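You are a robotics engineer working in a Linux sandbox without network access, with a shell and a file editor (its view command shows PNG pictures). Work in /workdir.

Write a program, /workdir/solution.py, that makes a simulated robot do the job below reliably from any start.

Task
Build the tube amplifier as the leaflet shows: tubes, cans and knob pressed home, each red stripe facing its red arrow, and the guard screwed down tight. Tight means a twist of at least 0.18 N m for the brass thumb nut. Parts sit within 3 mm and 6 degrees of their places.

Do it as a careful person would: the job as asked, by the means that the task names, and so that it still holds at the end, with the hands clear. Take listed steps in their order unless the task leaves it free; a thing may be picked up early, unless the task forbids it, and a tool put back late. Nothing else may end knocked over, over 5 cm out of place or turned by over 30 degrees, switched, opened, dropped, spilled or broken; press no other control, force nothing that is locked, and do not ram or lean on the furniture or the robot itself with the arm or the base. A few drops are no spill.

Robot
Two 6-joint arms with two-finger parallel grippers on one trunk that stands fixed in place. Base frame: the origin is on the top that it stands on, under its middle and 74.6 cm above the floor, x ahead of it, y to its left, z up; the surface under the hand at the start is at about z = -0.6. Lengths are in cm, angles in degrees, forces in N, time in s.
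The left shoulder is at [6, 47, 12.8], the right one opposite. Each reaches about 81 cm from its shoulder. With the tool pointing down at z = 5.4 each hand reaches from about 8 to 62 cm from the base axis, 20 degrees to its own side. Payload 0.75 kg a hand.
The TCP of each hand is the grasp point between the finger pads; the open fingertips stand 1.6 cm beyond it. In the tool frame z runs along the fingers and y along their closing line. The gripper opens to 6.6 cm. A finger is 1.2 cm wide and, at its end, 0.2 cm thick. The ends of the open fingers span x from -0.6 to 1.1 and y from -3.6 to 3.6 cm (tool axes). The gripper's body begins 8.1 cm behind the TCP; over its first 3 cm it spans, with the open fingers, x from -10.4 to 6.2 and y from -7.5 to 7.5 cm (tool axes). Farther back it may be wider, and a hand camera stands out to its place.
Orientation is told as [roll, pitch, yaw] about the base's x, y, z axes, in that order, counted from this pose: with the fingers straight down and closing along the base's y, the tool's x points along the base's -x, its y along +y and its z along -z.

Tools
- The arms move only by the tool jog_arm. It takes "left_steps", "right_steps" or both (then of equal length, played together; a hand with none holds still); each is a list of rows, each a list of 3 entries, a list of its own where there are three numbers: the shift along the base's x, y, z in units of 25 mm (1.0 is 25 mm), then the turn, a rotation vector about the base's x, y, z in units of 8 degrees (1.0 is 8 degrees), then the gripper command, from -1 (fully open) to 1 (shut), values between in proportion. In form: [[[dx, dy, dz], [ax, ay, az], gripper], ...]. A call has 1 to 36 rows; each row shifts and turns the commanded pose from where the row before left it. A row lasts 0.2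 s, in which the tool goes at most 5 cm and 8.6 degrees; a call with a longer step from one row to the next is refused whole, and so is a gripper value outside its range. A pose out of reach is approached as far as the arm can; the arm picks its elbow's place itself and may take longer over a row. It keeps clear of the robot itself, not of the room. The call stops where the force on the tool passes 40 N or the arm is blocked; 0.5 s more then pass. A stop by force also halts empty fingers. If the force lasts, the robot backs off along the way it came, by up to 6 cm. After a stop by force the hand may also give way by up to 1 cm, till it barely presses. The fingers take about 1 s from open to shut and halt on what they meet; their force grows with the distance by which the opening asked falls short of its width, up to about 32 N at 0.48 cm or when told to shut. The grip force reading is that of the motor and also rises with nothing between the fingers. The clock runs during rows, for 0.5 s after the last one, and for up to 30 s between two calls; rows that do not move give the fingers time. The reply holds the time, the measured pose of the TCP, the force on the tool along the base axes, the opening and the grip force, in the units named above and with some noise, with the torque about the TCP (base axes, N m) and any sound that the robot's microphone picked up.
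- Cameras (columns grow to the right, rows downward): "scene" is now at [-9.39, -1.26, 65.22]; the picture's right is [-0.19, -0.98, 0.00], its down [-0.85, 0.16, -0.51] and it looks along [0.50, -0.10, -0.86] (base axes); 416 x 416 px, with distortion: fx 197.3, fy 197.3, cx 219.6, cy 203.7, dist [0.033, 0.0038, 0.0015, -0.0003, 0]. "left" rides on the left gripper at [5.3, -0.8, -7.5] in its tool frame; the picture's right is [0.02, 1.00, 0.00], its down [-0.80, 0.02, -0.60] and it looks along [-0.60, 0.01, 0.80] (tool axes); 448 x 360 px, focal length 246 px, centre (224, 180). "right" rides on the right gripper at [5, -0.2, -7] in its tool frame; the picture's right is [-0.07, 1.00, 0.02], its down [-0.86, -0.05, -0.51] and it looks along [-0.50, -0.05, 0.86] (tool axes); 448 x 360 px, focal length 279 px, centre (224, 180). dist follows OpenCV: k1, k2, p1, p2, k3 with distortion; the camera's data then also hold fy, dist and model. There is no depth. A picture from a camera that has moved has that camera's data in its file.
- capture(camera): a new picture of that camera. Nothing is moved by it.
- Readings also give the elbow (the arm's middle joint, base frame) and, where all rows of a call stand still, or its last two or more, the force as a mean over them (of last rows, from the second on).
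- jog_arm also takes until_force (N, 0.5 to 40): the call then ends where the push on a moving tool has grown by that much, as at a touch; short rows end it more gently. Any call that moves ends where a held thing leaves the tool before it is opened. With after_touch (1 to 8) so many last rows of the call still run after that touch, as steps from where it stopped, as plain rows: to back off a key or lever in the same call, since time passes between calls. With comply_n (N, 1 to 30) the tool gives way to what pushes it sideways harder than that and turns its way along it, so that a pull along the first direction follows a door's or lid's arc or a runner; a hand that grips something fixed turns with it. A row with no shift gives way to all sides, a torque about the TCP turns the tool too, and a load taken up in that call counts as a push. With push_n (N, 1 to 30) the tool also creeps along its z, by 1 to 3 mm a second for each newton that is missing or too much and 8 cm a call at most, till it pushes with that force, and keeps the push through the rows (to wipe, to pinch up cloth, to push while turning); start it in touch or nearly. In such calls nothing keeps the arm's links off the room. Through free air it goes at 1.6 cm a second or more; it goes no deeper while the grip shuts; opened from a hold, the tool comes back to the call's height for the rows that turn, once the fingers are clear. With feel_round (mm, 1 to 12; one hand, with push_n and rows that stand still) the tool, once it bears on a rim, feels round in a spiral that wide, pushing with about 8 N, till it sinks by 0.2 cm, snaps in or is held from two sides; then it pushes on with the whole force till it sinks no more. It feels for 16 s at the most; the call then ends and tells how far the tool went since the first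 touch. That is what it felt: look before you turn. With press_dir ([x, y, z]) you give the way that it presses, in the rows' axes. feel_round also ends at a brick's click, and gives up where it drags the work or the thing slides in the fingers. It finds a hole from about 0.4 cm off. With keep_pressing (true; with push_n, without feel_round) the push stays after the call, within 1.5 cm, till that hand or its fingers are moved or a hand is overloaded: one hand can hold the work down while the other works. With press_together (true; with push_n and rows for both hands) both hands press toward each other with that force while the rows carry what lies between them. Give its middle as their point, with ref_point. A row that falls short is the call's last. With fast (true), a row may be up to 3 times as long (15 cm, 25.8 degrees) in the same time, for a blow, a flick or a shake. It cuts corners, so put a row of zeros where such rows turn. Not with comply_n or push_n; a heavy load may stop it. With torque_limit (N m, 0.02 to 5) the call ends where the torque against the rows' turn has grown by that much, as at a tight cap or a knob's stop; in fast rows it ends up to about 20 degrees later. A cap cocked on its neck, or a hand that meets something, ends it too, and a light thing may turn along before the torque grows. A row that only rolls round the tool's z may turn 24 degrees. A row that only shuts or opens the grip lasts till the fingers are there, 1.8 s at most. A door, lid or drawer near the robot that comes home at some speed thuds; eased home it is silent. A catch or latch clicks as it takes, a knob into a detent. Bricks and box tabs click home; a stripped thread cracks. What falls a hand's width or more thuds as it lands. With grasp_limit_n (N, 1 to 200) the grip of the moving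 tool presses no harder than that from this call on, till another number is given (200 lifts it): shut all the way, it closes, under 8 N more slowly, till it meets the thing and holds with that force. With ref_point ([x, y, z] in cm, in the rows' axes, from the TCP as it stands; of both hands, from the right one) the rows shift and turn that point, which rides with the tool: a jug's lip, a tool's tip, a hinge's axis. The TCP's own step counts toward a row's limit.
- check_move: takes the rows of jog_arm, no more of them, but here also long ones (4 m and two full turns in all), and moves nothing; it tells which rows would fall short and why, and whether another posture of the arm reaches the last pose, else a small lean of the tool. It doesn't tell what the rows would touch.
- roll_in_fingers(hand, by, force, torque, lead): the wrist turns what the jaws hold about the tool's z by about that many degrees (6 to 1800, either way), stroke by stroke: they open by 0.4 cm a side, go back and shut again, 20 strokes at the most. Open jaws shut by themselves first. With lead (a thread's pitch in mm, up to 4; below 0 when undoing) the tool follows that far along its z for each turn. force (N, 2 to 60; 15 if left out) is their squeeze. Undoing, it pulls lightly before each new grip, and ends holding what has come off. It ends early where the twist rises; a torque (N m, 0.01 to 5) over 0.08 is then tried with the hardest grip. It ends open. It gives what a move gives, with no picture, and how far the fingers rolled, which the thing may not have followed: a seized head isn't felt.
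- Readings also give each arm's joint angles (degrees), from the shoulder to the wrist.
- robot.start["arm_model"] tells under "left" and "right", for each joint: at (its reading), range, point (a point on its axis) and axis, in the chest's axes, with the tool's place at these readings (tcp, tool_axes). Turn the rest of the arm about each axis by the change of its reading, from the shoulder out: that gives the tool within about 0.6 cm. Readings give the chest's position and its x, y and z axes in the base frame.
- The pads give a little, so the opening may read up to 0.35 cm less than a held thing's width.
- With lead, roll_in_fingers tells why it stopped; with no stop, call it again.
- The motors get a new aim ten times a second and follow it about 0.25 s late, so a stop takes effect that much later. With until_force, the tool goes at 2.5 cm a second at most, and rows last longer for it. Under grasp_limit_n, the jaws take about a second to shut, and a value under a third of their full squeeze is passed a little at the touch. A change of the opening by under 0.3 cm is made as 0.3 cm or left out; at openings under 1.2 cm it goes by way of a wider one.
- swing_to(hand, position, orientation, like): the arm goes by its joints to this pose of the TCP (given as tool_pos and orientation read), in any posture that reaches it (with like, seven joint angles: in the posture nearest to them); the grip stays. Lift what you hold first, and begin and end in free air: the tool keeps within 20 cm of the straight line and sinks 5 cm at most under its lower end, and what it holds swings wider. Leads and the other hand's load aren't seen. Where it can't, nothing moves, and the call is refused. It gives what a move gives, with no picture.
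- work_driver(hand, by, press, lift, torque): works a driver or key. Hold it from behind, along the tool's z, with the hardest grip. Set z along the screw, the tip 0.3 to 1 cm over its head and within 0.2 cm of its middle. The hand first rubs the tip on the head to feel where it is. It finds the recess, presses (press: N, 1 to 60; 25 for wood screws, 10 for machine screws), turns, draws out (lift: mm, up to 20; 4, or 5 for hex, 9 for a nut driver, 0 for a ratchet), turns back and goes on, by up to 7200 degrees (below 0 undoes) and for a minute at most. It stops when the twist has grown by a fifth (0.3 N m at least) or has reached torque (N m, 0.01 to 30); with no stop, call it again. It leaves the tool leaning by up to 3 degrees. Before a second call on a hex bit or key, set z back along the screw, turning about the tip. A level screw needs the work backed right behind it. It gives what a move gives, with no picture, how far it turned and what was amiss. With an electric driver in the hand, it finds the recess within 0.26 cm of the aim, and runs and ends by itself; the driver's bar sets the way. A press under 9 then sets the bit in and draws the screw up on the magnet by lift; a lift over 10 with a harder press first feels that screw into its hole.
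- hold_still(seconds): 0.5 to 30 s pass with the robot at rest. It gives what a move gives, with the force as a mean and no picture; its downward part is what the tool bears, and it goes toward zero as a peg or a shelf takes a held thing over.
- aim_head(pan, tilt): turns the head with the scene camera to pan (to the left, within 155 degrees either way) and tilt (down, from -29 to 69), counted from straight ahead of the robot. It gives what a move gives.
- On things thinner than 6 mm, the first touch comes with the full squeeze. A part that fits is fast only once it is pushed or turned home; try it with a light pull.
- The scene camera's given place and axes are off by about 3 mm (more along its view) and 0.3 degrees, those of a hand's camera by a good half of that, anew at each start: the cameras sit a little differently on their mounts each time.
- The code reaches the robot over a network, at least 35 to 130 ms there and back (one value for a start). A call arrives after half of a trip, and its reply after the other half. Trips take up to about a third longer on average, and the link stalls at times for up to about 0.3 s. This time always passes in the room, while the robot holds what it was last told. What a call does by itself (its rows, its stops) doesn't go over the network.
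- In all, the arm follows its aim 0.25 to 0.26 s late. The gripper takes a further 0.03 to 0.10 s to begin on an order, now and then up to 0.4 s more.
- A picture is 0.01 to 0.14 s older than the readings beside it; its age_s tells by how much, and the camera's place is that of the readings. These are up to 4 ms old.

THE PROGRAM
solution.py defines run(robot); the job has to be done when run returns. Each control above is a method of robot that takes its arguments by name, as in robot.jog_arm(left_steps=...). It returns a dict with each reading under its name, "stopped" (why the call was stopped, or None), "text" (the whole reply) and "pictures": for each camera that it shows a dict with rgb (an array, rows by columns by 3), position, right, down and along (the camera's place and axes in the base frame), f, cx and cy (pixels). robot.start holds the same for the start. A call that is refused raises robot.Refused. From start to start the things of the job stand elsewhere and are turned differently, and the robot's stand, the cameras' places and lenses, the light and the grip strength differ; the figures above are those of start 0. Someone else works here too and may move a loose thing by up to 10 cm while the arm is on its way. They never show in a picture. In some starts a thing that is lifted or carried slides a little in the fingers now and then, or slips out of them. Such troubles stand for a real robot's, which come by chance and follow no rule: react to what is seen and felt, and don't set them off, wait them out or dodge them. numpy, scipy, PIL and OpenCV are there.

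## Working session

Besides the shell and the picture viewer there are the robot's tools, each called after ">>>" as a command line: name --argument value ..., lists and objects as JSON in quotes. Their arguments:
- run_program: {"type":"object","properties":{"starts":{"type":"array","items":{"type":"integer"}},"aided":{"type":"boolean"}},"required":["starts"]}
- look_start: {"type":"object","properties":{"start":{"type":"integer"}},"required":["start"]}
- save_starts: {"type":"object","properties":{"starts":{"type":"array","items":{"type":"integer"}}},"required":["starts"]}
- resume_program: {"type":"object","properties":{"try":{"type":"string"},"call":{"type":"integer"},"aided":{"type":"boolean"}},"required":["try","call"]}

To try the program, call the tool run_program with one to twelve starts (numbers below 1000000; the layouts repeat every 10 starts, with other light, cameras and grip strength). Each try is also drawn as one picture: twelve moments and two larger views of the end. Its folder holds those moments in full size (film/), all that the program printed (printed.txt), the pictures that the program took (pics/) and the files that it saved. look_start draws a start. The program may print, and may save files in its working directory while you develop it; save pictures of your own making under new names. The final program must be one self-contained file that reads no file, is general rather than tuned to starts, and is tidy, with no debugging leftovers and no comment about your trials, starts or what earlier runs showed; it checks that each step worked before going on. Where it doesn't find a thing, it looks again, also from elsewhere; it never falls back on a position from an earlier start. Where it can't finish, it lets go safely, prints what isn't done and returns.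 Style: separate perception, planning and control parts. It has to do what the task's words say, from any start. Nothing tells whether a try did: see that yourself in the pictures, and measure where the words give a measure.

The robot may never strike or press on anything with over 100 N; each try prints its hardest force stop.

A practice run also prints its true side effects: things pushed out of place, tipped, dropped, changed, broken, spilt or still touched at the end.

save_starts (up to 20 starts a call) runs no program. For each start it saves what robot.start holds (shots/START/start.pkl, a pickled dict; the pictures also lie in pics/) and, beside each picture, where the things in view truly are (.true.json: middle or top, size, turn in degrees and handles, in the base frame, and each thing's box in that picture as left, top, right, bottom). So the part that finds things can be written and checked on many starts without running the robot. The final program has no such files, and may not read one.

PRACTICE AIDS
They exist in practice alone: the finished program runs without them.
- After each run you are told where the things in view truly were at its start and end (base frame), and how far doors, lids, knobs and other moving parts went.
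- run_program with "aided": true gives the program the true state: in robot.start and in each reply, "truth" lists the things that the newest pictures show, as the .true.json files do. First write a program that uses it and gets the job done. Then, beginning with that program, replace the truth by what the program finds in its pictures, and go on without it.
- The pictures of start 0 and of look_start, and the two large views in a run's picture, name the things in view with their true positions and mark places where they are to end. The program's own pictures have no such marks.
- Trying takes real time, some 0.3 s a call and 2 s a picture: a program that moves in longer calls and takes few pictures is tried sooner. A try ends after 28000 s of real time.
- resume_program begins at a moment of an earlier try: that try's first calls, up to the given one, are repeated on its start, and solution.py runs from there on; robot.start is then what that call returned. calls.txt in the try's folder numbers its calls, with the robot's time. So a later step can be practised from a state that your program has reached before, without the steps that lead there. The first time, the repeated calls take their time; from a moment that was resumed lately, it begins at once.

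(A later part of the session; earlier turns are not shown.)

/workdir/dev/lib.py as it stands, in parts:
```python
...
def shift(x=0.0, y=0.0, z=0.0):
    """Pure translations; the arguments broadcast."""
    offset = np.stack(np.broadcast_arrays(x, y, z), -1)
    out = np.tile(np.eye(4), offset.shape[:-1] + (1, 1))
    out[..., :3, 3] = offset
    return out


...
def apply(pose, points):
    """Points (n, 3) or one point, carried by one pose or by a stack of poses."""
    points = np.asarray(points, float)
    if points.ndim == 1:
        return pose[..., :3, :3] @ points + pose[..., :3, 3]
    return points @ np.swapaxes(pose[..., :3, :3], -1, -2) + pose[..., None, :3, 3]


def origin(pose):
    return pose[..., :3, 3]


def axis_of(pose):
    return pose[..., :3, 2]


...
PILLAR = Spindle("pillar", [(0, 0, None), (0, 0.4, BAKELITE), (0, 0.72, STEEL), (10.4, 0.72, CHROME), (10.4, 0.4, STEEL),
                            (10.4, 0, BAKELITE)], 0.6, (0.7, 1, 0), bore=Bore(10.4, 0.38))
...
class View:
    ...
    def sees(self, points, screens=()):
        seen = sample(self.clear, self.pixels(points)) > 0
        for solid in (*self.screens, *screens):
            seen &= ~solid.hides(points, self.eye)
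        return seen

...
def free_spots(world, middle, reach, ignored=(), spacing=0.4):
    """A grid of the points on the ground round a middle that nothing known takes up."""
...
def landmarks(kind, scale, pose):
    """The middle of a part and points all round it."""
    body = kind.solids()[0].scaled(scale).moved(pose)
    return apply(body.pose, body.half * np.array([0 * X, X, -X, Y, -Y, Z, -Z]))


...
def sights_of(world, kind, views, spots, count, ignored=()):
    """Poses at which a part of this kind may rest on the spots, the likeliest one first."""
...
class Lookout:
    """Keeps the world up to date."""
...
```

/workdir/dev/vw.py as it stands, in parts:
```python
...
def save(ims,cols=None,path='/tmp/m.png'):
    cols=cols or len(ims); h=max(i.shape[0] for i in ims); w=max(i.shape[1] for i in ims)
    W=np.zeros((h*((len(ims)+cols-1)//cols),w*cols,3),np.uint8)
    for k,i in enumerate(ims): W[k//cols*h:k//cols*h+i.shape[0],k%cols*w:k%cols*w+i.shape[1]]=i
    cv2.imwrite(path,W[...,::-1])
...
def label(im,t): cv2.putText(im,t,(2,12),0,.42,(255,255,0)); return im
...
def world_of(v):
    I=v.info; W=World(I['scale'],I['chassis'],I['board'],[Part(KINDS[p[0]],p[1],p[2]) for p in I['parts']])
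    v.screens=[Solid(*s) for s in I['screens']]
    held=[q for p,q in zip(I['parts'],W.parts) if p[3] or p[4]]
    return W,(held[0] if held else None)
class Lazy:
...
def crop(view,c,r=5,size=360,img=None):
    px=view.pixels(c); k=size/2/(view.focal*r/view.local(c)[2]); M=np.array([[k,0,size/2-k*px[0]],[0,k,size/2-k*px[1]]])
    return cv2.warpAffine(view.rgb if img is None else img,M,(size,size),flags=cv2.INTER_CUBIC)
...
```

```bash
cd /workdir && cat src/80_handling.py src/85_fitting.py dev/util.py dev/e10.py dev/lg.sh
```

```text
# ======================================================================================
# Control: picking up, passing on and setting down
# ======================================================================================

def squared_up(kind, pose, tool):
    """The pose that a part takes when flat fingers shut on it."""
    pads = tool @ shift(FINGER_MIDDLE, 0, 0.7)
    local = inverse(pads) @ pose
    spine = 0 if kind is GUARD else 2
    along = local[:3, spine]
    touched = origin(local) - along * (origin(local) @ along)
    turned = twist([0, 0, 0, *np.degrees(np.cross(along, unit(along * [1, 0, 1])))])
    return pads @ shift_by(touched * [1, 0, 1]) @ turned @ shift_by(-touched) @ local


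class Handler:
    """Gets a part into a hand that holds it fit for its seat."""

    def __init__(self, rig, lookout, planner):
        self.rig, self.lookout, self.planner, self.world = rig, lookout, planner, rig.world
        self.misses = []     # tool poses at which the fingers did not get hold of a part

    def approach(self, pick):
        """Takes the open hand in front of a part and looks whether it is still there."""
        _, part, arm, grip, opening = pick
        arm.asked_opening = min(opening, FULL_OPENING)
        self.rig.reach(arm, part.pose @ grip @ Planner.BACK_OFF)
        view, screens, point = self.lookout.look(arm), self.world.screens(part), origin(part.pose @ grip)
        pivot = inverse(part.pose) @ frame(point, point - view.eye, view.pose[:3, 0])
        pose = search_pose(part.kind, self.world.scale, part.pose, [view], [0.2, 0.2, 0.05, 0.5, 0.5, 2], pivot,
                           screens).pose
        seen = likeness(part.kind, self.world.scale, pose, [view], screens) > Lookout.DOUBTFUL / 2
        log("  take: off", untwist(inverse(part.pose @ grip) @ pose @ grip), round(likeness(part.kind, self.world.scale, pose, [view], screens), 2))  #dev
        show(view, part.kind, pose, "take")  #dev
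        if seen:
            part.pose = pose
        return seen

    def grasp(self, pick):
        _, part, arm, grip, _ = pick
        tool = part.pose @ grip
        self.misses.append(tool)
        arm.glide(tool @ shift(z=-2.6), speed=1.5, rest=2)
        arm.settle(tool @ shift(z=-2.6), tolerance=0.12, tries=2)
        arm.glide(tool, speed=0.6, rest=2)
        log("  at", untwist(inverse(tool) @ arm.pose))  #dev
        if norm(origin(arm.pose - tool)) > 0.7:
            raise Setback(f"the fingers did not get round the {part.kind.name}")
        arm.set_opening(0.0)
        log("  shut", arm.opening, arm.reply[arm.hand + "_grip_force"])  #dev
        if abs(arm.opening + 0.2 - self.planner.grips(part.kind).widths.mean()) > 0.5:
            self.let_go(arm, pick.opening)
            raise Setback(f"the fingers did not shut on the {part.kind.name}")
        self.misses.pop()
        part.pose = squared_up(part.kind, part.pose, arm.pose)
        arm.hold(part)

    def let_go(self, arm, opening=None):
        arm.relax()
        arm.load = None
        arm.set_opening(opening or arm.opening + 1.1)
        arm.glide(arm.pose @ Planner.BACK_OFF, speed=1.2)

    def choose(self, seat):
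        """The loose part that is easiest to bring to the seat, confirmed by a close look."""
        for _ in range(4):
            if not self.world.loose(seat.kind):
                self.lookout.find_parts()
            parts = self.world.loose(seat.kind)
            part = min(parts, key=lambda part: cheapest(self.picks(part, seat)).cost, default=None)
            if part and self.lookout.confirm(part):
                return part
            if part:
                self.lookout.search_near(part)
        raise Setback(f"no {seat.kind.name} was found")

    def picks(self, part, seat):
        """Ways to pick a part up, the best one first; those like an earlier miss come later."""
        def cost(pick):
            unlike = [norm(untwist(inverse(miss) @ part.pose @ pick.grip) / [2, 2, 2, 20, 20, 20]) for miss in self.misses]
            return pick.cost + 2 * np.exp(-np.square(unlike)).sum()

        picks = self.planner.picks(part, self.planner.prospects(part, seat))
        return sorted((pick._replace(cost=cost(pick)) for pick in picks), key=lambda pick: pick.cost)

    def pick_up(self, seat):
        """Lifts a part for the seat; returns the arm that holds it."""
        for last_try in (False, True):
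            part = self.choose(seat)
            for pick in self.picks(part, seat)[:150]:
                self.rig.park(self.rig.other(pick.arm))
                if pick.arm.admits([part.pose @ pick.grip @ Planner.BACK_OFF, part.pose @ pick.grip]):
                    break
            else:
                raise Setback(f"no hand can get at the {part.kind.name}")
            log("  pick", round(pick.cost, 1), pick.arm.hand, desc(pick.grip), round(pick.opening, 1), origin(part.pose))  #dev
            if self.approach(pick) or last_try:
                break
        self.grasp(pick)
        pick.arm.glide(shift(z=3) @ pick.arm.pose)
        return pick.arm

    def pass_on(self, giver, handover):
        """Hands the part to the other arm, which is returned."""
        part, taker = giver.load, self.rig.other(giver)
        log("  pass", round(handover.cost, 1), desc(handover.grip), origin(handover.meeting))  #dev
        self.rig.park(taker)
        self.rig.reach(giver, handover.meeting @ giver.grip)
        if part.kind.slender:
            self.lookout.measure_hold(giver, self.lookout.watch(giver))
        pick = Pick(0, part, taker, handover.grip, giver.opening + 1.6)
        self.approach(pick)
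        self.grasp(pick)
        self.let_go(giver)
        self.rig.park(giver)
        return taker

    def examine(self, arm):
        """Measures how the part sits in the fingers. A keyed one is turned till its stripe faces a camera."""
        part = arm.load
        if not part.kind.slender:
            self.lookout.measure_hold(arm, [self.lookout.look(arm)])
            return
        sides = [Y, -Y]
        for _ in range(6 if part.kind.keyed else 2):
            showing = self.planner.showing(arm, sides)
            if showing.pose is None:
                break
            self.rig.park(self.rig.other(arm))
            self.rig.reach(arm, showing.pose @ arm.grip)
            side = max(sides, key=lambda side: arm.pose[2, :3] @ side)
            views = self.lookout.watch(arm, [side])
            measured = self.lookout.measure_hold(arm, views)
            squareness = self.lookout.read_stripe(part, views)
            arm.hold(part)
            if squareness > 0.75 if part.kind.keyed else measured:
                return
            sides = [arm.grip[0, :3] if part.oriented else (inverse(arm.grip) @ turn("z", 135) @ arm.grip)[:3, :3] @ side]
        if part.kind.keyed and not part.oriented:
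            raise Setback(f"the stripe of the {part.kind.name} was not seen")

    def set_down(self, arm, pose):
        log("  set down", origin(pose))  #dev
        self.rig.park(self.rig.other(arm))
        self.rig.reach(arm, shift(z=2.5) @ pose @ arm.grip)
        arm.glide(shift(z=0.5) @ pose @ arm.grip)
        arm.glide(pose @ arm.grip, speed=0.25, rest=2, force=3)
        self.let_go(arm)

    def bring(self, seat):
        """Returns an arm that holds a part so that it can put it into the seat."""
        for _ in range(6):
            arm = self.rig.holder() or self.pick_up(seat)
            if np.isfinite(self.planner.seating(arm, seat).cost):
                self.examine(arm)
            seating = self.planner.seating(arm, seat)
            log("  seating cost", round(seating.cost, 1))  #dev
            if seating.cost < 2.5:
                return arm
            prospects = self.planner.prospects(arm.load, seat)
            handover = self.planner.handover(arm, self.rig.other(arm), prospects)
            options = [seating, handover]
            if arm.load.kind.squat or np.isinf(cheapest(options).cost):
                options.append(self.planner.setting_down(arm, prospects))
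            best = cheapest(options)
            if np.isinf(best.cost):
                break
            if best is seating:
                return arm
            if best is handover:
                self.pass_on(arm, handover)
            else:
                self.set_down(arm, best.pose)
        raise Setback(f"no hold was found for the {seat.name}")
# ======================================================================================
# Control: putting parts into their seats and fastening them
# ======================================================================================

class Fitter:
    HOVER = 0.4
    TIGHT = 0.3

    def __init__(self, handler):
        self.handler = handler
        self.rig, self.lookout, self.planner, self.world = handler.rig, handler.lookout, handler.planner, handler.world

    def aim(self, arm, pose):
        """Holds the part accurately at a pose."""
        tool = pose @ arm.grip
        if norm(origin(tool - arm.pose)) > 0.35:
            arm.glide(tool, speed=0.5, rest=3)
        arm.settle(tool, apply(inverse(arm.grip), self.world.scale * arm.load.kind.leads().mean(0)))

    def lower(self, arm, seat, goal):
        """Lowers the held part gently into the mouth of its seat. False if it stays on the rim."""
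        part, entry = arm.load, self.world.scale * seat.entry
        depth = min(entry, 1.4)
        self.aim(arm, shift(z=entry + self.HOVER) @ goal)
        log("  hover", rel(arm, goal), true_state(arm.robot, part))  #dev
        lowered = shift(z=entry - depth - origin(part.pose - goal)[2]) @ arm.pose
        for force in (-2, 2, 6):
            arm.glide(lowered, speed=0.15, rest=3, force=force)
            log("  down", force, rel(arm, goal), arm.reply[arm.hand + "_force"], true_state(arm.robot, part))  #dev
            sunk = entry - origin(part.pose - goal)[2]
            if sunk < 0.22 and force > 0 or sunk > depth - 0.1:
                break
        arm.relax()
        return sunk > 0.36

    def insert(self, arm, seat):
        part = arm.load
        goal = self.planner.seating(arm, seat).pose
        if seat.fastening == "screw":
            goal = goal @ turn("z", 0.8 * self.planner.stroke(arm, part, goal, arm.grip, arm.opening + 1.0)[0])
        self.rig.park(self.rig.other(arm))
        self.rig.reach(arm, shift(z=seat.entry + 1.8) @ goal @ arm.grip)
        view = self.lookout.look(arm)
        drift = self.lookout.drift(view)
        show(view, [part.kind, CHASSIS], [part.pose, drift @ self.world.chassis], "hover")  #dev
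        goal = shift_by(origin(drift @ goal - goal) * [1, 1, 0]) @ goal
        if not part.kind.slender:
            self.lookout.measure_hold(arm, [view])
        for offset in ((0, 0), (0, 0), (0.2, 0), (-0.1, 0.17), (-0.1, -0.17)):
            if self.lower(arm, seat, shift(*offset) @ goal):
                break
            arm.glide(shift(z=0.6) @ arm.pose, speed=0.4, rest=2)
        else:
            arm.glide(shift(z=1.5) @ arm.pose)
            raise Setback(f"the {seat.name} did not go in")
        if seat.fastening == "rest":
            arm.glide(goal @ arm.grip, speed=0.7, rest=3, force=1)
            log("  rest", rel(arm, goal), arm.reply[arm.hand + "_force"], true_state(arm.robot, part))  #dev
        part.seat = seat
        if seat.fastening == "screw":
            self.screw(arm, part, goal, arm.grip)
        self.handler.let_go(arm)
        part.pose = goal
        show(self.lookout.look(arm), part.kind, goal, "done"); log("  released", true_state(arm.robot, part))  #dev

    def press_home(self, part):
        """Presses on the part's top with the fingertips, ever harder, till it snaps in."""
        top = self.world.scale * (part.kind.length - (0.15 if part.kind.wires else 0)) * Z
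        holds = np.concatenate([turn("z", np.arange(0, 360, 15)) @ grip_pose(top, lean, 0) for lean in range(-30, 31, 5)])
        _, _, arm, grip, opening = self.planner.access(part, holds, 0.8)
        tool = part.pose @ grip
        log("  top", arm.hand, desc(grip))  #dev
        self.rig.park(self.rig.other(arm))
        arm.set_opening(opening)
        self.rig.reach(arm, tool @ shift(z=-2))
        arm.glide(shift(z=0.9) @ tool, speed=0.4, rest=3)
        arm.settle(shift(z=0.9) @ tool, FINGER[0, 0] * Z)
        arm.heard, lean = "", np.zeros(3)
        for force in (2, 8, 14, 20, 26, 32, 38):
            arm.glide(shift_by(lean) @ tool, speed=0.15, rest=3, force=force)
            lean -= 0.8 * origin(arm.pose - tool) * [1, 1, 0]
            log("    press", force, origin(arm.pose - tool), arm.reply[arm.hand + "_force"], true_state(arm.robot, part), joint_state(arm))  #dev
            if "snap" in arm.heard or origin(tool - arm.pose)[2] > 0.7:
                break
        part.fast = "snap" in arm.heard
        arm.relax()
        arm.glide(arm.pose @ shift(z=-3), speed=0.6)
        show(self.lookout.look(arm), part.kind, part.pose, "pressed"); log("  pressed", true_state(arm.robot, part))  #dev

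    def screw(self, arm, part, goal, grip):
        """Turns the nut clockwise, stroke by stroke, till it is tight."""
        opening = arm.opening + 1.0
        first, last = self.planner.stroke(arm, part, goal, grip, opening)
        start, height = 0, origin(part.pose - goal)[2]
        log("  stroke", first, last, desc(grip))  #dev
        for _ in range(int(4000 / max(first - last, 30))):
            swings = np.linspace(start, last, 25)
            tools = shift(z=height) @ goal @ turn("z", swings) @ grip
            free = arm.follow(arm.kinematics.joints(tools), rest=3, force=3, torque_limit=self.TIGHT + 0.1)
            log("    turn", rel(arm, goal)[:3], arm.torque, arm.reply[arm.hand + "_force"], true_state(arm.robot, part))  #dev
            part.fast = arm.torque[2] > self.TIGHT
            arm.relax()
            if part.fast:
                break
            arm.load = None
            arm.set_opening(opening)
            start, height = first, 0.1
            tools = shift(z=height) @ goal @ turn("z", np.linspace(heading((inverse(goal) @ part.pose)[:3, 0]), start, 25)) @ grip
            arm.follow(arm.kinematics.joints(tools), rest=2)
            arm.settle(tools[-1], tolerance=0.1, tries=2)
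            arm.set_opening(0.0)
            part.pose = tools[-1] @ inverse(grip)
            arm.hold(part)
import pickle, time, os, traceback
np.set_printoptions(precision=2, suppress=True, linewidth=200)
_LOG = []
def log(*a):
    with open('log.txt', 'a') as f: print(*a, file=f)
class Spy:
    """records the replies of the robot"""
    def __init__(s, robot):
        s._r = robot; s.start = robot.start; s.Refused = robot.Refused; s.truth = {}; s.n = 0; s.clock = 0; s.ch = next((t for t in robot.start.get('truth') or [] if t['name'] == 'amplifier chassis'), dict(centre=[0, 0, 0], foot_top_z=[0, 0], yaw=0))
        s._note(robot.start)
    def _note(s, r):
        if r.get('truth'): s.truth = r['truth']
        s.clock = r.get('clock', s.clock)
    def __getattr__(s, name):
        def call(**kw):
            r = getattr(s._r, name)(**kw); s.n += 1; s._note(r)
            known = ('clock', 'left_', 'right_', 'chest', 'head pan', 'taken', 'left joints allow', 'right joints allow', 'every row')
            extra = [l for l in r['text'].split('\n') if not l.startswith(known)]
            if extra and name != 'check_move': log('   #', s.n, name, s.clock, ' | '.join(extra)[:260])
            return r
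        return call
def true_things(robot, name): return [t for t in robot.truth if t['name'] == name]
def keep(view, tag, **kw):
    _LOG.append(dict(rgb=view.rgb, pose=view.pose, f=view.focal, c=view.centre + .5, clear=np.packbits(view.clear), tag=tag, **kw)); return len(_LOG) - 1
def flush(): pickle.dump(_LOG, open('views.pkl', 'wb'))
TAG = ['']; RIG = []; _SHOWN = []
_look = Lookout.look
def _spy_look(self, arm):
    v = _look(self, arm); o = self.rig.other(arm); RIG[:] = [self.rig]; W = self.world
    v.index = keep(v, TAG[0], hand=arm.hand, motors=arm.motors, tool=arm.pose, other=o.pose, gains=arm.colour_gains, opening=arm.opening, clock=arm.robot.clock, call=arm.robot.n, truth=arm.robot.truth,
                   chassis=W.chassis, board=W.board, scale=W.scale, parts=[(p.kind.name, p.pose, bool(p.seat), p is arm.load, p is o.load) for p in W.parts], screens=[(s.pose, s.half, s.round) for s in v.screens]); return v
Lookout.look = _spy_look
def show(view, kind, pose, text=''):
    W = RIG[0].world; im = cv2.resize(view.rgb, None, fx=2, fy=2, interpolation=cv2.INTER_CUBIC)
    for k, p in zip(*((kind, pose) if isinstance(kind, list) else ([kind], [pose]))):
        for q in view.pixels(apply(p, visible_edges(k, W.scale, p, view).points)): cv2.circle(im, tuple(((q + .5) * 32 - 8).astype(int).tolist()), 22, (255, 0, 255), -1, cv2.LINE_AA, 4)
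    cv2.putText(im, f'{view.index} {_LOG[view.index]["hand"]} {TAG[0]} {text}', (4, 26), 0, .9, (255, 255, 0), 2)
    os.makedirs('shown', exist_ok=True); cv2.imwrite(f'shown/{len(_SHOWN):03d}.jpg', im[..., ::-1]); _SHOWN.append(1)
def rel(arm, goal):
    d = untwist(inverse(goal) @ arm.load.pose); R = goal[:3,:3]
    return np.r_[R @ d[:3], R @ d[3:]]
def desc(g): return f'{angle_between(axis_of(g),-Z):.0f}@{apply(g,[.3,0,.6]).round(1).tolist()}'.replace(' ','')
NAMES={'can':'capacitor can','large tube':'large vacuum tube','small tube':'small vacuum tube','knob':'volume knob','pillar':'guard pillar','thumb nut':'brass thumb nut','guard':'tube guard'}
def _true(robot, kind, pose):
    W = RIG[0].world; ch = true_things(robot, 'amplifier chassis')
    if ch: robot.ch = ch[0]
    off = origin(W.chassis) - [*robot.ch['centre'][:2], robot.ch['foot_top_z'][0] + W.scale * CHASSIS.HEIGHT]
    c = apply(pose, W.scale * Z * (.25 if kind is GUARD else (kind.length + kind.bottom) / 2))
    t = min(true_things(robot, NAMES[kind.name]), key=lambda t: norm(t['centre'] + off - c), default=None)
    return (c, t['centre'] + off, t) if t else (c, c * np.nan, dict(tilt=np.nan, yaw=np.nan))
def true_error(arm, pose):
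    c, tc, t = _true(arm.robot, arm.load.kind, pose)
    return np.r_[(c - tc) @ arm.pose[:3, :3], angle_between(axis_of(pose), Z) - t['tilt']].round(1)
def true_state(robot, part):
    W = RIG[0].world; c, tc, t = _true(robot, part.kind, part.pose)
    home = min((_true(robot, part.kind, W.seat_pose(s))[0] for s in SEATS if s.kind is part.kind), key=lambda h: norm(h - c))
    return f"T{(tc - home).round(1)} t{t['tilt']} y{wrap(t['yaw'] - robot.ch['yaw']):.0f}"
def joint_state(arm):
    tau = arm.kinematics.jacobian(arm.motors).T @ np.r_[np.array(arm.reply[arm.hand + '_force']) / 100, arm.torque]
    if arm.strain is None: return ''
    return f"{(arm.aim(arm.course, arm.sense) + arm.strain - arm.aim(arm.q, 0))[[1, 2, 4]].round(1)} {(-tau / arm.STIFFNESS)[[1, 2, 4]].round(1)}"
def guarded(f):
    def run(robot):
        try: f(Spy(robot))
        except Exception: log(traceback.format_exc()); print(traceback.format_exc()[-200:])
        flush()
    return run
@guarded
def run(robot):
    rig = Rig(robot); eyes = Lookout(rig)
    for arm in rig.arms.values(): arm.follow([PARKED])
    TAG[0] = 'cal'; eyes.find_work(); W = eyes.world
    TAG[0] = 'survey'; eyes.find_parts()
    pl = Planner(list(rig.arms.values()), W); H = Handler(rig, eyes, pl); F = Fitter(H)
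    for seat in SEATS[6:] if W.chassis[1, 3] > 0 else SEATS[0:6:2]:
        TAG[0] = seat.name; log('==', seat.name, robot.n, robot.clock, len(_SHOWN))
        for k in range(2):
            try:
                F.insert(H.bring(seat), seat)
                if seat.fastening == 'press': F.press_home(W.occupant(seat))
                break
            except Setback as e:
                log('SETBACK', e)
                for a in rig.arms.values(): a.relax()
                if W.occupant(seat): break
        if rig.holder(): return
    for a in rig.arms.values(): rig.park(a)
#!/bin/sh
sed 's/  */ /g; s/\[ /[/g; s/ \]/]/g; s/\([^0-9]\)0\.\([0-9]\)/\1.\2/g' /workdir/runs/$1/log.txt | cut -c1-${2:-260}
```

```bash
cd /workdir && sh dev/lg.sh 015_start4 200 | head -90; ls runs/015_start4 runs/015_start4/shown | head -60
```

```text
found [('sma', [16, 22, 0], 1.18), ('kno', [24, 10, 0], 1.09), ('can', [20, 15, 0], 1.05), ('thu', [38, -28, 0], 1.05), ('lar', [40, 50, 1], 1.0), ('pil', [45, -15, 0], .94), ('thu', [32, -21, 0], .92
== knob 69 170.1 0
 confirm 1.06 [-.11 .07 .01] 3
 pick .4 left 0@[-.0,.0,1.4] 4.9 [23.94 10. .24]
 take: off [-.04 .04 -.03 -.05 -.04 .09] .86
 at [-.03 -.02 .08 -.02 -.01 .12]
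 shut 2.74 33.0
 hold 31 [.04 .04 -.06 .03 -1.22 -0.] .62 .62 1 err [.1 -.1 -.3 1.7] [.1 -0. -.4 2.9]
 seating cost .5
 chassis [-.12 -.07 -.14 -.04 .04 -.07] .97 104
 hold 32 [-.01 .01 -0. -.04 .18 -0.] .62 .62 1 err [.2 0. -.2 -1.4] [.2 0. -.2 -1.6]
 hover [.03 0. 1.43 -.03 .19 .12] T[0. 0. 1.2] t3 y-159
 down -2 [.13 -.16 .65 -.47 .19 .02] [.5, -1.5, 16.5] T[.2 -.1 .5] t9 y-162
 down 2 [.16 -.16 .6 -.52 -.1 -.05] [3.6, -3.9, 20.9] T[.2 -.1 .5] t12 y-163
 down 6 [.1 -.09 .21 -.33 .09 .01] [2.2, -3.3, 16.2] T[.1 0. .1] t11 y-163
 released T[0. 0. -.2] t0 y-162
 top left 0@[.0,.0,2.7]
 press 2 [.03 .04 -.1] [4.2, -5.7, 11.6] T[0. 0. -.2] t0 y-162 [1.3 .2 .3] [1.1 1.3 1.7]
 press 8 [.01 .04 -.1] [-6.4, 7.7, 6.7] T[0. 0. -.2] t0 y-162 [1.8 0. .4] [.6 -.2 -2.7]
 press 14 [-.02 .04 -.11] [-5.0, 8.1, 11.5] T[0. 0. -.2] t1 y-162 [2.4 .4 .4] [1.1 .2 -2.5]
 # 104 jog_arm 256.2 heard: snap
 press 20 [-0. .06 -.24] [4.4, -3.0, 20.1] T[0. 0. -.3] t1 y-162 [2.9 .6 .5] [2. 1.8 1.3]
 pressed T[0. 0. -.3] t0 y-162
== pillar by V1 108 260.7 8
 confirm .94 [-.05 -.06 .25] 1
 pick 1.2 left 45@[.0,-.1,3.3] 3.4 [45.06 -14.95 .35]
 take: off [.3 .04 .08 .16 .07 -.4] .84
 at [.07 -.03 -.01 .2 -.23 .12]
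 shut 1.29 33.0
 hold 38 [.02 .05 .12 -.05 .12 .08] .84 .82 2 err [.2 -.3 -.3 .2] [.2 -.2 -.2 .2]
 seating cost .6
 chassis [-.22 .11 -.07 .02 .01 .03] .95 109
 hover [.06 -.05 11.78 .01 -.2 0.] T[-.1 .1 11.8] t1 y29
 down -2 [.08 -.38 10.7 -.92 .14 .5] [.9, .0, 4.5] T[0. -.2 10.7] t1 y27
 down 2 [.02 -.1 10.01 .35 -.38 -.2] [2.3, -5.4, 5.3] T[-.1 .1 10.] t1 y25
 rest [-.01 -.14 .28 -.07 -.31 -.38] [2.7, -5.1, 5.7] T[0. 0. .3] t0 y23
 released T[0. 0. -.3] t0 y23
== pillar by V4 144 341.9 15
 confirm .64 [9.66 -.28 -1.] 176
 pick 5.5 right 90@[-.7,.2,7.2] 3.4 [34.93 -32.73 -.74]
 take: off [-.11 -.03 -.06 -.07 -.1 .19] .49
 at [-.04 .04 -.35 -.2 .1 .2]
 shut .0 25.1
SETBACK the fingers did not shut on the pillar
 confirm .34 [-.27 -.17 -.1] 7
 pick 7.1 right 90@[-.6,.6,2.8] 2.0 [34.78 -32.98 -.79]
 take: off [-.16 .07 -.05 .27 .13 -.82] .12
 at [.2 -.1 -.35 .06 .26 .03]
 shut .0 25.8
SETBACK the fingers did not shut on the pillar
== guard 171 402.2 21
 confirm .73 [-.03 .77 .1] 0
 pick 1.3 left 26@[.0,.0,.3] 5.8 [26.39 -16.81 1.67]
 take: off [-.1 .16 -.02 -.03 -.14 -.02] .85
 at [-.08 .13 -.17 -.33 -.53 -.07]
 shut 3.76 33.1
 hold 51 [.02 .04 .05 -0. -.3 -.01] .46 .47 1 err [-.7 .3 -.7 -.4] [-.6 .3 -.6 -.1]
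 seating cost 1.0
 chassis [.12 .05 -.04 -0. .01 .02] .45 56
 hold 52 [.01 0. 0. -.03 .07 .11] .43 .42 1 err [-.7 -.2 -.4 -.7] [-.7 -.2 -.4 -.7]
 hover [-.01 -.03 1.8 .14 -.06 .02] T[-.1 -.9 1.7] t1 y-180
 down -2 [.07 -.43 1.33 -1.25 -.98 -.15] [3.9, -.6, 11.1] T[-0. -1.2 1.3] t0 y-180
 down 2 [.08 -.43 1.31 -1.36 -1.24 -.12] [8.5, -4.8, 17.2] T[-0. -1.2 1.3] t1 y-180
 hover [.03 -.03 1.77 -.05 .11 .04] T[-0. -.8 1.7] t2 y-179
 down -2 [.24 -.35 1.34 -1.77 -.73 -.06] [4.0, -.6, 14.1] T[.2 -1.1 1.3] t0 y-180
 down 2 [.24 -.35 1.32 -1.67 -1.02 -.03] [6.5, -4.2, 19.0] T[.2 -1.2 1.3] t0 y-179
 hover [.04 -.01 1.8 .34 .37 -.17] T[.2 -.8 1.8] t2 y-180
 down -2 [.28 -.35 1.3 -1.59 -.6 .17] [5.1, -.8, 16.4] T[.4 -1.1 1.3] t0 y-179
 down 2 [.29 -.35 1.29 -1.62 -.68 .16] [7.2, -5.4, 19.0] T[.4 -1.1 1.3] t0 y-179
 hover [-0. .01 1.76 .06 -.19 .01] T[-.2 -.6 1.8] t2 y-179
 down -2 [.14 -.28 1.31 -1.4 -.58 .16] [2.9, -.2, 11.6] T[-0. -.9 1.3] t0 y-179
 down 2 [.15 -.3 1.3 -1.56 -1.41 .16] [8.2, -6.5, 18.3] T[-0. -.9 1.3] t1 y-179
 hover [-.05 .05 1.68 .56 .33 -.06] T[-.2 -.9 1.7] t2 y-179
 down -2 [.04 -.31 1.27 -1.02 -.64 .17] [7.2, -2.5, 17.2] T[-.1 -1.3 1.3] t0 y-179
 down 2 [.04 -.31 1.27 -1.06 -1.07 .19] [8.8, -6.4, 20.5] T[-.1 -1.3 1.3] t1 y-179
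SETBACK the guard did not go in
 hold 53 [.03 -0. -.07 .19 -1.48 -.27] .42 .42 1 err [-.7 -.2 -.3 1.1] [-.6 -.2 -.4 .9]
 seating cost 1.0
 chassis [.1 .06 -.05 0. .01 -0.] .38 56
 hold 54 [-0. 0. -0. .07 -.08 .01] .43 .27 1 err [-.7 -.2 -.4 .3] [-.7 -.2 -.4 .4]
 hover [.01 .03 1.73 .39 .07 -.26] T[-0. -.8 1.7] t1 y-180
 down -2 [.13 -.45 1.33 -1.5 -.95 -.12] [5.4, -.7, 14.0] T[.1 -1.3 1.3] t0 y-180
 down 2 [.14 -.46 1.33 -1.68 -1.12 -.09] [1.6, -1.3, 16.1] T[.1 -1.3 1.3] t0 y-180
 hover [.02 .01 1.86 .37 .18 -.1] T[-0. -.8 1.8] t2 y-180
 down -2 [.26 -.41 1.3 -1.47 -.73 .06] [4.5, -.9, 15.4] T[.2 -1.2 1.3] t0 y-179
 down 2 [.26 -.39 1.3 -1.52 -.89 .09] [5.9, -5.7, 18.8] T[.2 -1.2 1.3] t0 y-179
 hover [-.05 -.02 1.7 .02 .52 -.21] T[.1 -.8 1.7] t2 y-180
 down -2 [.11 -.39 1.32 -1.73 -.06 .13] [3.8, -1.0, 14.2] T[.3 -1.2 1.3] t1 y-179
 down 2 [.13 -.41 1.3 -1.65 -.52 .19] [2.7, -2.8, 17.2] T[.3 -1.2 1.3] t0 y-179
 hover [-.03 .02 1.74 .16 -.18 .15] T[-.2 -.6 1.7] t2 y-179
runs/015_start4:
calls.txt
film
film.png
log.txt
pics
printed.txt
shown
solution.py
views.pkl

runs/015_start4/shown:
000.jpg
001.jpg
002.jpg
003.jpg
004.jpg
005.jpg
006.jpg
007.jpg
008.jpg
009.jpg
010.jpg
011.jpg
012.jpg
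013.jpg
014.jpg
015.jpg
016.jpg
017.jpg
018.jpg
019.jpg
020.jpg
021.jpg
022.jpg
023.jpg
024.jpg
025.jpg
026.jpg
027.jpg
028.jpg
029.jpg
```

```bash
cd /workdir && head -1 runs/015_start4/log.txt; head -1 runs/015_start5/log.txt; cat dev/sh.py dev/vw.py dev/h6.py; python3 dev/sh.py '015_start4' 15:21 3
```

```text
found [('sma', [16, 22, 0], 1.18), ('kno', [24, 10, 0], 1.09), ('can', [20, 15, 0], 1.05), ('thu', [38, -28, 0], 1.05), ('lar', [40, 50, 1], 1.0), ('pil', [45, -15, 0], 0.94), ('thu', [32, -21, 0], 0.92), ('gua', [26, -18, 2], 0.89), ('sma', [13, 29, 0], 0.7), ('pil', [25, -32, 0], 0.62), ('lar', [42, 34, 2], 0.59), ('can', [48, 37, 2], 0.58)]
found [('lar', [47, 30, 2], 1.47), ('pil', [45, -38, 0], 1.07), ('pil', [47, -28, 0], 1.06), ('lar', [52, 13, 1], 1.04), ('kno', [19, 3, -1], 1.02), ('sma', [17, -7, 0], 0.99), ('gua', [27, -34, 2], 0.93), ('can', [23, -9, 2], 0.92), ('thu', [18, -15, -1], 0.91), ('thu', [35, -40, 0], 0.77), ('can', [45, 21, 1], 0.71), ('sma', [17, 7, 0], 0.15)]
import sys,glob,cv2,numpy as np
run=glob.glob(f'/workdir/runs/{sys.argv[1]}')[0]; F=sorted(glob.glob(run+'/shown/*.jpg'))
sel=eval('np.r_['+sys.argv[2]+']') if len(sys.argv)>2 else range(len(F)); cols=int(sys.argv[3]) if len(sys.argv)>3 else 4
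w=min(1500//cols,896); ims=[cv2.resize(cv2.imread(F[k]),(w,w*360//448),interpolation=cv2.INTER_AREA) for k in sel if k<len(F)]
ims+=[ims[0]*0]*(-len(ims)%cols); cv2.imwrite('/tmp/m.png',np.vstack([np.hstack(ims[k:k+cols]) for k in range(0,len(ims),cols)])); print(len(F))
import pickle,cv2,numpy as np
from lib import *
np.set_printoptions(precision=2, suppress=True, linewidth=200)
def mk(v):
    w=View(dict(rgb=v['rgb'],f=v['f'],cx=v['c'][0],cy=v['c'][1]),v['pose'])
    if 'clear' in v: w.clear=np.unpackbits(v['clear'])[:w.clear.size].reshape(w.clear.shape)
    w.info=v
    return w
def load(run): return [mk(v) for v in pickle.load(open(f'/workdir/runs/{run}/views.pkl','rb'))]
def rect(view,o,u,v,ur,vr,ppc=20,gain=1,step=1):
    a=np.arange(ur[0],ur[1],1/ppc); b=np.arange(vr[0],vr[1],1/ppc)
    P=o+a[None,:,None]*u+b[:,None,None]*v
    im=cv2.remap(view.rgb,view.pixels(P).astype(np.float32),None,cv2.INTER_CUBIC)
    im=(255*(im/255.)**(1/gain)).astype(np.uint8).copy()
    ov=im.copy()
    for x in np.arange(np.ceil(ur[0]),ur[1],step):
        c=int(round((x-ur[0])*ppc)); cv2.line(ov,(c,0),(c,im.shape[0]),(255,255,0) if x==0 else (0,255,255),1)
    for y in np.arange(np.ceil(vr[0]),vr[1],step):
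        c=int(round((y-vr[0])*ppc)); cv2.line(ov,(0,c),(im.shape[1],c),(255,255,0) if y==0 else (0,255,255),1)
    im=cv2.addWeighted(im,.75,ov,.25,0)
    for x in np.arange(np.ceil(ur[0]),ur[1],step):
        if x%2==0 or ppc>30: cv2.putText(im,'%g'%x,(int((x-ur[0])*ppc)-4,10),0,.35,(255,0,0),1)
    for y in np.arange(np.ceil(vr[0]),vr[1],step):
        if y%2==0 or ppc>30: cv2.putText(im,'%g'%y,(0,int((y-vr[0])*ppc)+3),0,.35,(255,0,0),1)
    return im
def save(ims,cols=None,path='/tmp/m.png'):
    cols=cols or len(ims); h=max(i.shape[0] for i in ims); w=max(i.shape[1] for i in ims)
    W=np.zeros((h*((len(ims)+cols-1)//cols),w*cols,3),np.uint8)
    for k,i in enumerate(ims): W[k//cols*h:k//cols*h+i.shape[0],k%cols*w:k%cols*w+i.shape[1]]=i
    cv2.imwrite(path,W[...,::-1])
NAMES={'can':'capacitor can','large tube':'large vacuum tube','small tube':'small vacuum tube','knob':'volume knob','pillar':'guard pillar','thumb nut':'brass thumb nut','guard':'tube guard'}
def balanced(V):
    s=V[-1].info['scale']; G={}
    for h in HANDS:
        t=[np.median(sample(v.image,v.pixels(apply(v.info['fit'],patch(np.linspace(-3,3,7),[4.5,5.2,6],6.3,())*s))),0)[:3] for v in V if v.info['tag']=='cal' and v.info['hand']==h]
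        t=np.array(t); G[h]=np.median(t.mean(1,keepdims=True)/t,0)
    out=[]
    for v in V:
        w=View(dict(rgb=v.rgb,f=v.focal,cx=v.centre[0]+.5,cy=v.centre[1]+.5),v.pose,G.get(v.info.get('hand'),1.0)); w.clear=v.clear; w.info=v.info; out.append(w)
    return out
def draw(view,kind,scale,pose,screens=(),r=5,size=240,im=None):
    c=apply(pose,origin(kind.solids()[0].pose)*scale); px=view.pixels(c); k=size/2/(view.focal*r/view.local(c)[2])
    M=np.array([[k,0,size/2-k*px[0]],[0,k,size/2-k*px[1]]]); im=cv2.warpAffine(view.rgb,M,(size,size),flags=cv2.INTER_CUBIC)
    e=visible_edges(kind,scale,pose,view,screens)
    for p in view.pixels(apply(pose,e.points)): cv2.circle(im,tuple(((M@np.r_[p,1])*16).astype(int).tolist()),12,(255,0,255),-1,cv2.LINE_AA,4)
    return im
def label(im,t): cv2.putText(im,t,(2,12),0,.42,(255,255,0)); return im
def load(run):
    out=[]
    for v in pickle.load(open(f'/workdir/runs/{run}/views.pkl','rb')):
        w=View(dict(rgb=v['rgb'],f=v['f'],cx=v['c'][0],cy=v['c'][1]),v['pose'],v.get('gains',1.0))
        w.clear=np.unpackbits(v['clear'])[:w.clear.size].reshape(w.clear.shape); w.info=v; out.append(w)
    return out
DATA=['010_start10','010_start11','010_start12','010_start13','010_start14','010_start15','010_start16','009_start7','010_start18','010_start19']
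def scene(n):
    V=load(DATA[n]); T=V[0].info['truth']; W=V[-1].info
    ch=[t for t in T if t['name']=='amplifier chassis'][0]
    off=np.r_[origin(W['chassis'])[:2]-ch['centre'][:2], W['board'][2,3]-ch['foot_top_z'][0]]
    G={}; P=apply(W['chassis'],W['scale']*CHASSIS.PATCHES[:24,:3])
    for h in HANDS:
        c=[np.median(sample(v.rgb,v.pixels(P)[v.sees(P)]),0) for v in V if v.info['tag']=='cal' and v.info['hand']==h]
        g=[v.info['gains'] for v in V if v.info.get('hand')==h][-1]*np.array([1,1.015,0.98])
        G[h]=g*190/(np.median(c,0)*g).mean()
    out=[]
    for v in V[1:]:
        w=View(dict(rgb=v.rgb,f=v.focal,cx=v.centre[0]+.5,cy=v.centre[1]+.5),v.pose,G[v.info['hand']]); w.clear=v.clear; w.info=v.info; out.append(w)
    return out,World(W['scale'],W['chassis'],W['board']),T,off
KINDS={k.name:k for k in (CAN,LARGE_TUBE,SMALL_TUBE,KNOB,PILLAR,NUT,GUARD)}
def mid(kind,pose,s): return apply(pose,s*origin(kind.solids()[0].pose))
def world_of(v):
    I=v.info; W=World(I['scale'],I['chassis'],I['board'],[Part(KINDS[p[0]],p[1],p[2]) for p in I['parts']])
    v.screens=[Solid(*s) for s in I['screens']]
    held=[q for p,q in zip(I['parts'],W.parts) if p[3] or p[4]]
    return W,(held[0] if held else None)
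class Lazy:
    def __init__(s,run):
        import glob; s.D=pickle.load(open(glob.glob(f'/workdir/runs/{run}')[0]+'/views.pkl','rb'))
    def __len__(s): return len(s.D)
    def __getitem__(s,k):
        v=s.D[k]; w=View(dict(rgb=v['rgb'],f=v['f'],cx=v['c'][0],cy=v['c'][1]),v['pose'],v.get('gains',1.0))
        w.clear=np.unpackbits(v['clear'])[:w.clear.size].reshape(w.clear.shape); w.info=v; w.index=k; return w
def crop(view,c,r=5,size=360,img=None):
    px=view.pixels(c); k=size/2/(view.focal*r/view.local(c)[2]); M=np.array([[k,0,size/2-k*px[0]],[0,k,size/2-k*px[1]]])
    return cv2.warpAffine(view.rgb if img is None else img,M,(size,size),flags=cv2.INTER_CUBIC)
import lib
lib.log=lambda *a:None; lib.show=lambda *a:None
from vw import *
import sys,time
ALL=[CAN,CAN,LARGE_TUBE,LARGE_TUBE,SMALL_TUBE,SMALL_TUBE,KNOB,PILLAR,PILLAR,GUARD,NUT,NUT]
ims=[]
for n in map(int,sys.argv[1].split(',')):
    V,W,T,off=scene(n); S=[v for v in V if v.info['tag']=='survey']; t0=time.time()
    spots=free_spots(W,Lookout.WORK_MIDDLE,Lookout.WORK_REACH)
    C=[s for k in KINDS.values() for s in sights_of(W,k,S,spots,10)]
    P=distinct_parts(W,C,ALL+list(KINDS.values()))
    line=''
    for k in KINDS.values():
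        tr=np.array([t['centre'] for t in T if t['name']==NAMES[k.name]])+off; line+=' |'+k.name[:3]
        for j,p in enumerate([p for p in P if p.kind is k]):
            m=mid(k,p.pose,W.scale); d=norm(tr-m).min()
            line+=f' {p.l:.2f}'+('' if d<1.2 else f'F[{m[0]:.0f},{m[1]:.0f}]')
            if j<ALL.count(k) and k.pins: ims.append(label(draw(nearest_views(S,landmarks(k,W.scale,p.pose),[],1)[0],k,W.scale,p.pose,r=5.5,size=130),f'{n} {p.l:.2f}'))
    print(n,f'{time.time()-t0:.0f}s',line)
save(ims,12)
30
```

View /workdir/runs/015_start4/film.png

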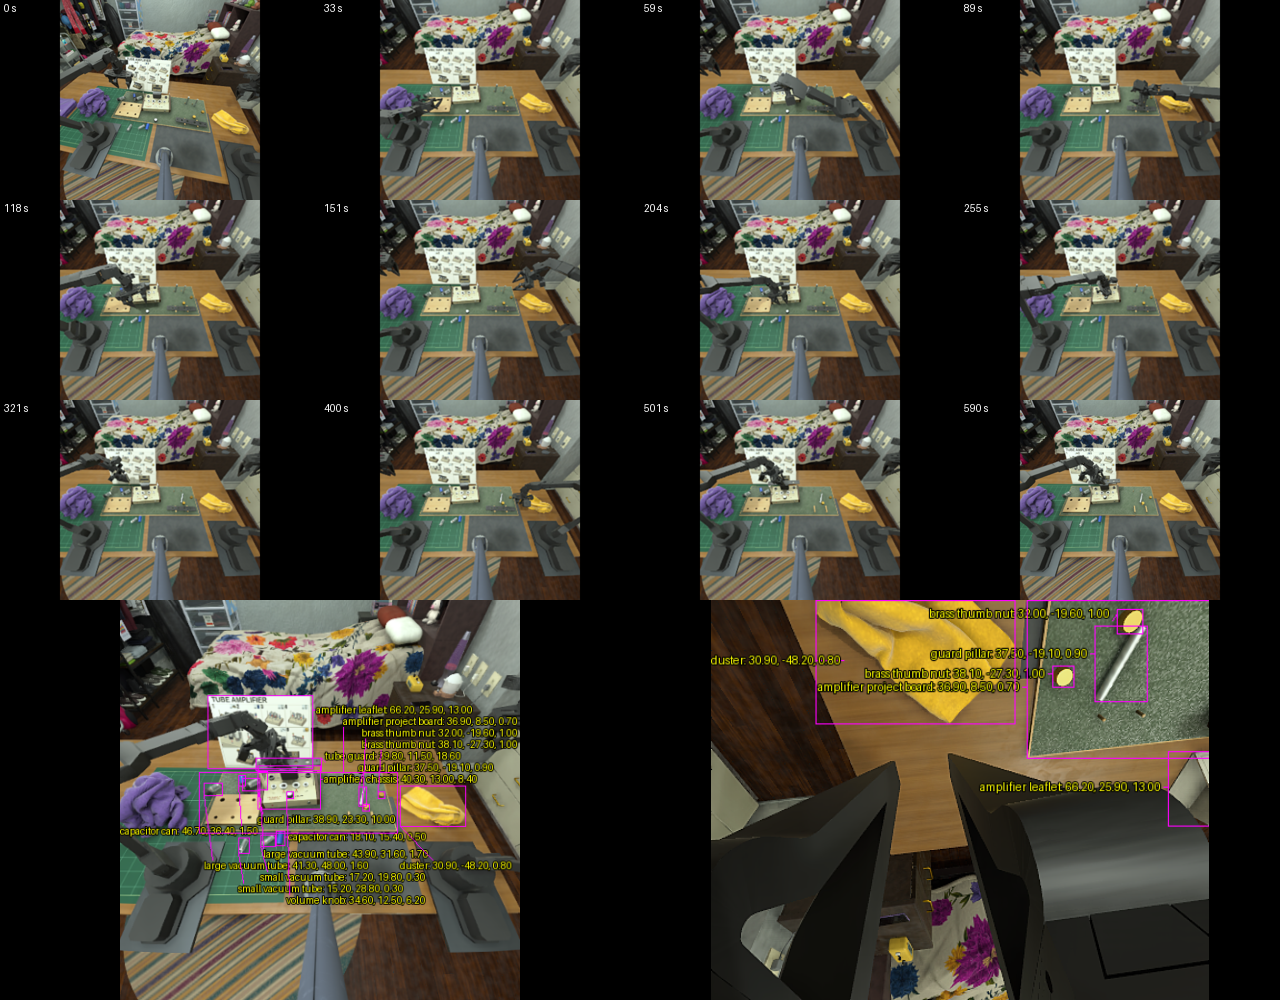

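View /tmp/m.png

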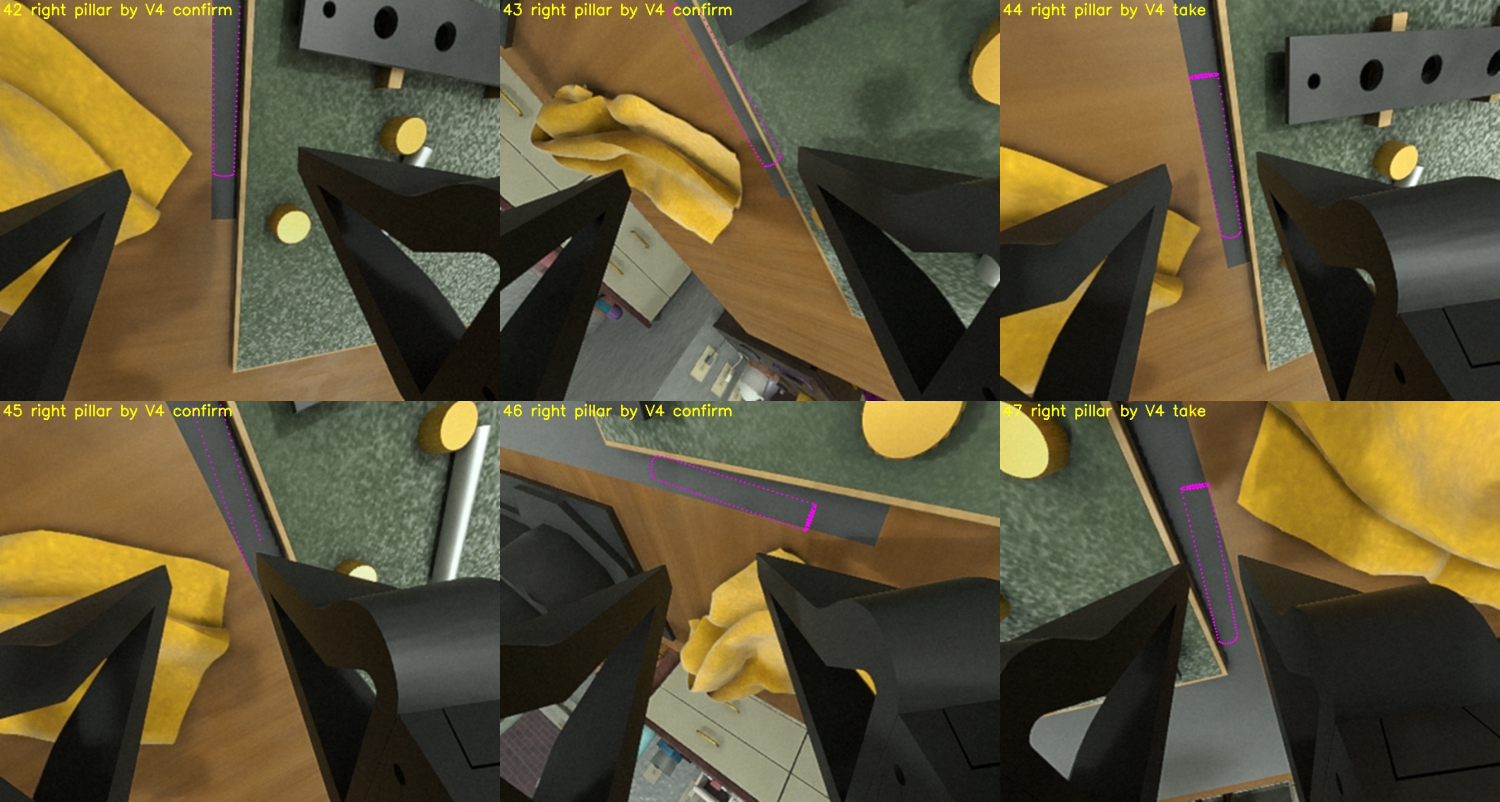

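```bash
cd /workdir/dev && cat > h10.py <<'EOF'
import lib
lib.log=lambda *a:None; lib.show=lambda *a:None
from vw import *
import sys
L=Lazy('015_start4')
last=None
for k,d in enumerate(L.D):
    p=[(np.round(t['centre'],1).tolist(),t['tilt']) for t in d['truth'] if t['name']=='guard pillar']
    if p!=last and k<45: print(k,d['tag'],d['clock'],p)
    last=p
S=[L[k] for k,d in enumerate(L.D) if d['tag']=='survey']
W,_=world_of(L[len(S)+13]); W.parts=[]
spots=free_spots(W,Lookout.WORK_MIDDLE,Lookout.WORK_REACH)
for s in sights_of(W,PILLAR,S,spots,10)[:8]: print(round(s.likeness,2),origin(s.pose),axis_of(s.pose))
p=shift(43.7,-21.7,W.board[2,3]); ims=[]
for v in S:
    if v.sees(landmarks(PILLAR,W.scale,p)).any(): ims.append(label(crop(v,apply(p,5*Z),9,240),str(v.index)))
save(ims,6)
EOF
python3 h10.py
```

```text
0 cal 8.7 [([45.1, -14.6, 5.2], 0), ([43.5, -21.6, 5.2], 0)]
36 pillar by V1 275.6 [([45.1, -14.6, 5.2], 0), ([37.6, -19.9, 0.9], 90)]
38 pillar by V1 304.6 [([20.0, -0.1, 9.1], 52), ([37.6, -19.9, 0.9], 90)]
40 pillar by V1 314.6 [([38.5, 22.5, 23.9], 1), ([37.6, -19.9, 0.9], 90)]
41 pillar by V1 341.9 [([38.8, 22.6, 10.0], 0), ([37.6, -19.9, 0.9], 90)]
0.92 [ 45.33 -14.96   0.11] [-0.01  0.01  1.  ]
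0.62 [ 26.15 -32.58  -0.02] [ 1.   -0.    0.02]
0.48 [ 38.14 -32.87  -0.84] [-0.99  0.04  0.12]
0.21 [ 7.1  35.98 -0.28] [0.99 0.13 0.05]
0.1 [ 16.17 -53.09  -0.51] [ 0.28 -0.25  0.92]
0.07 [14.96 13.03 -0.37] [-0.98  0.21  0.02]
0.07 [43.22 -0.93  1.18] [-0.96 -0.25 -0.14]
0.0 [14.07 42.34 -0.9 ] [-0.05 -0.08  1.  ]
```

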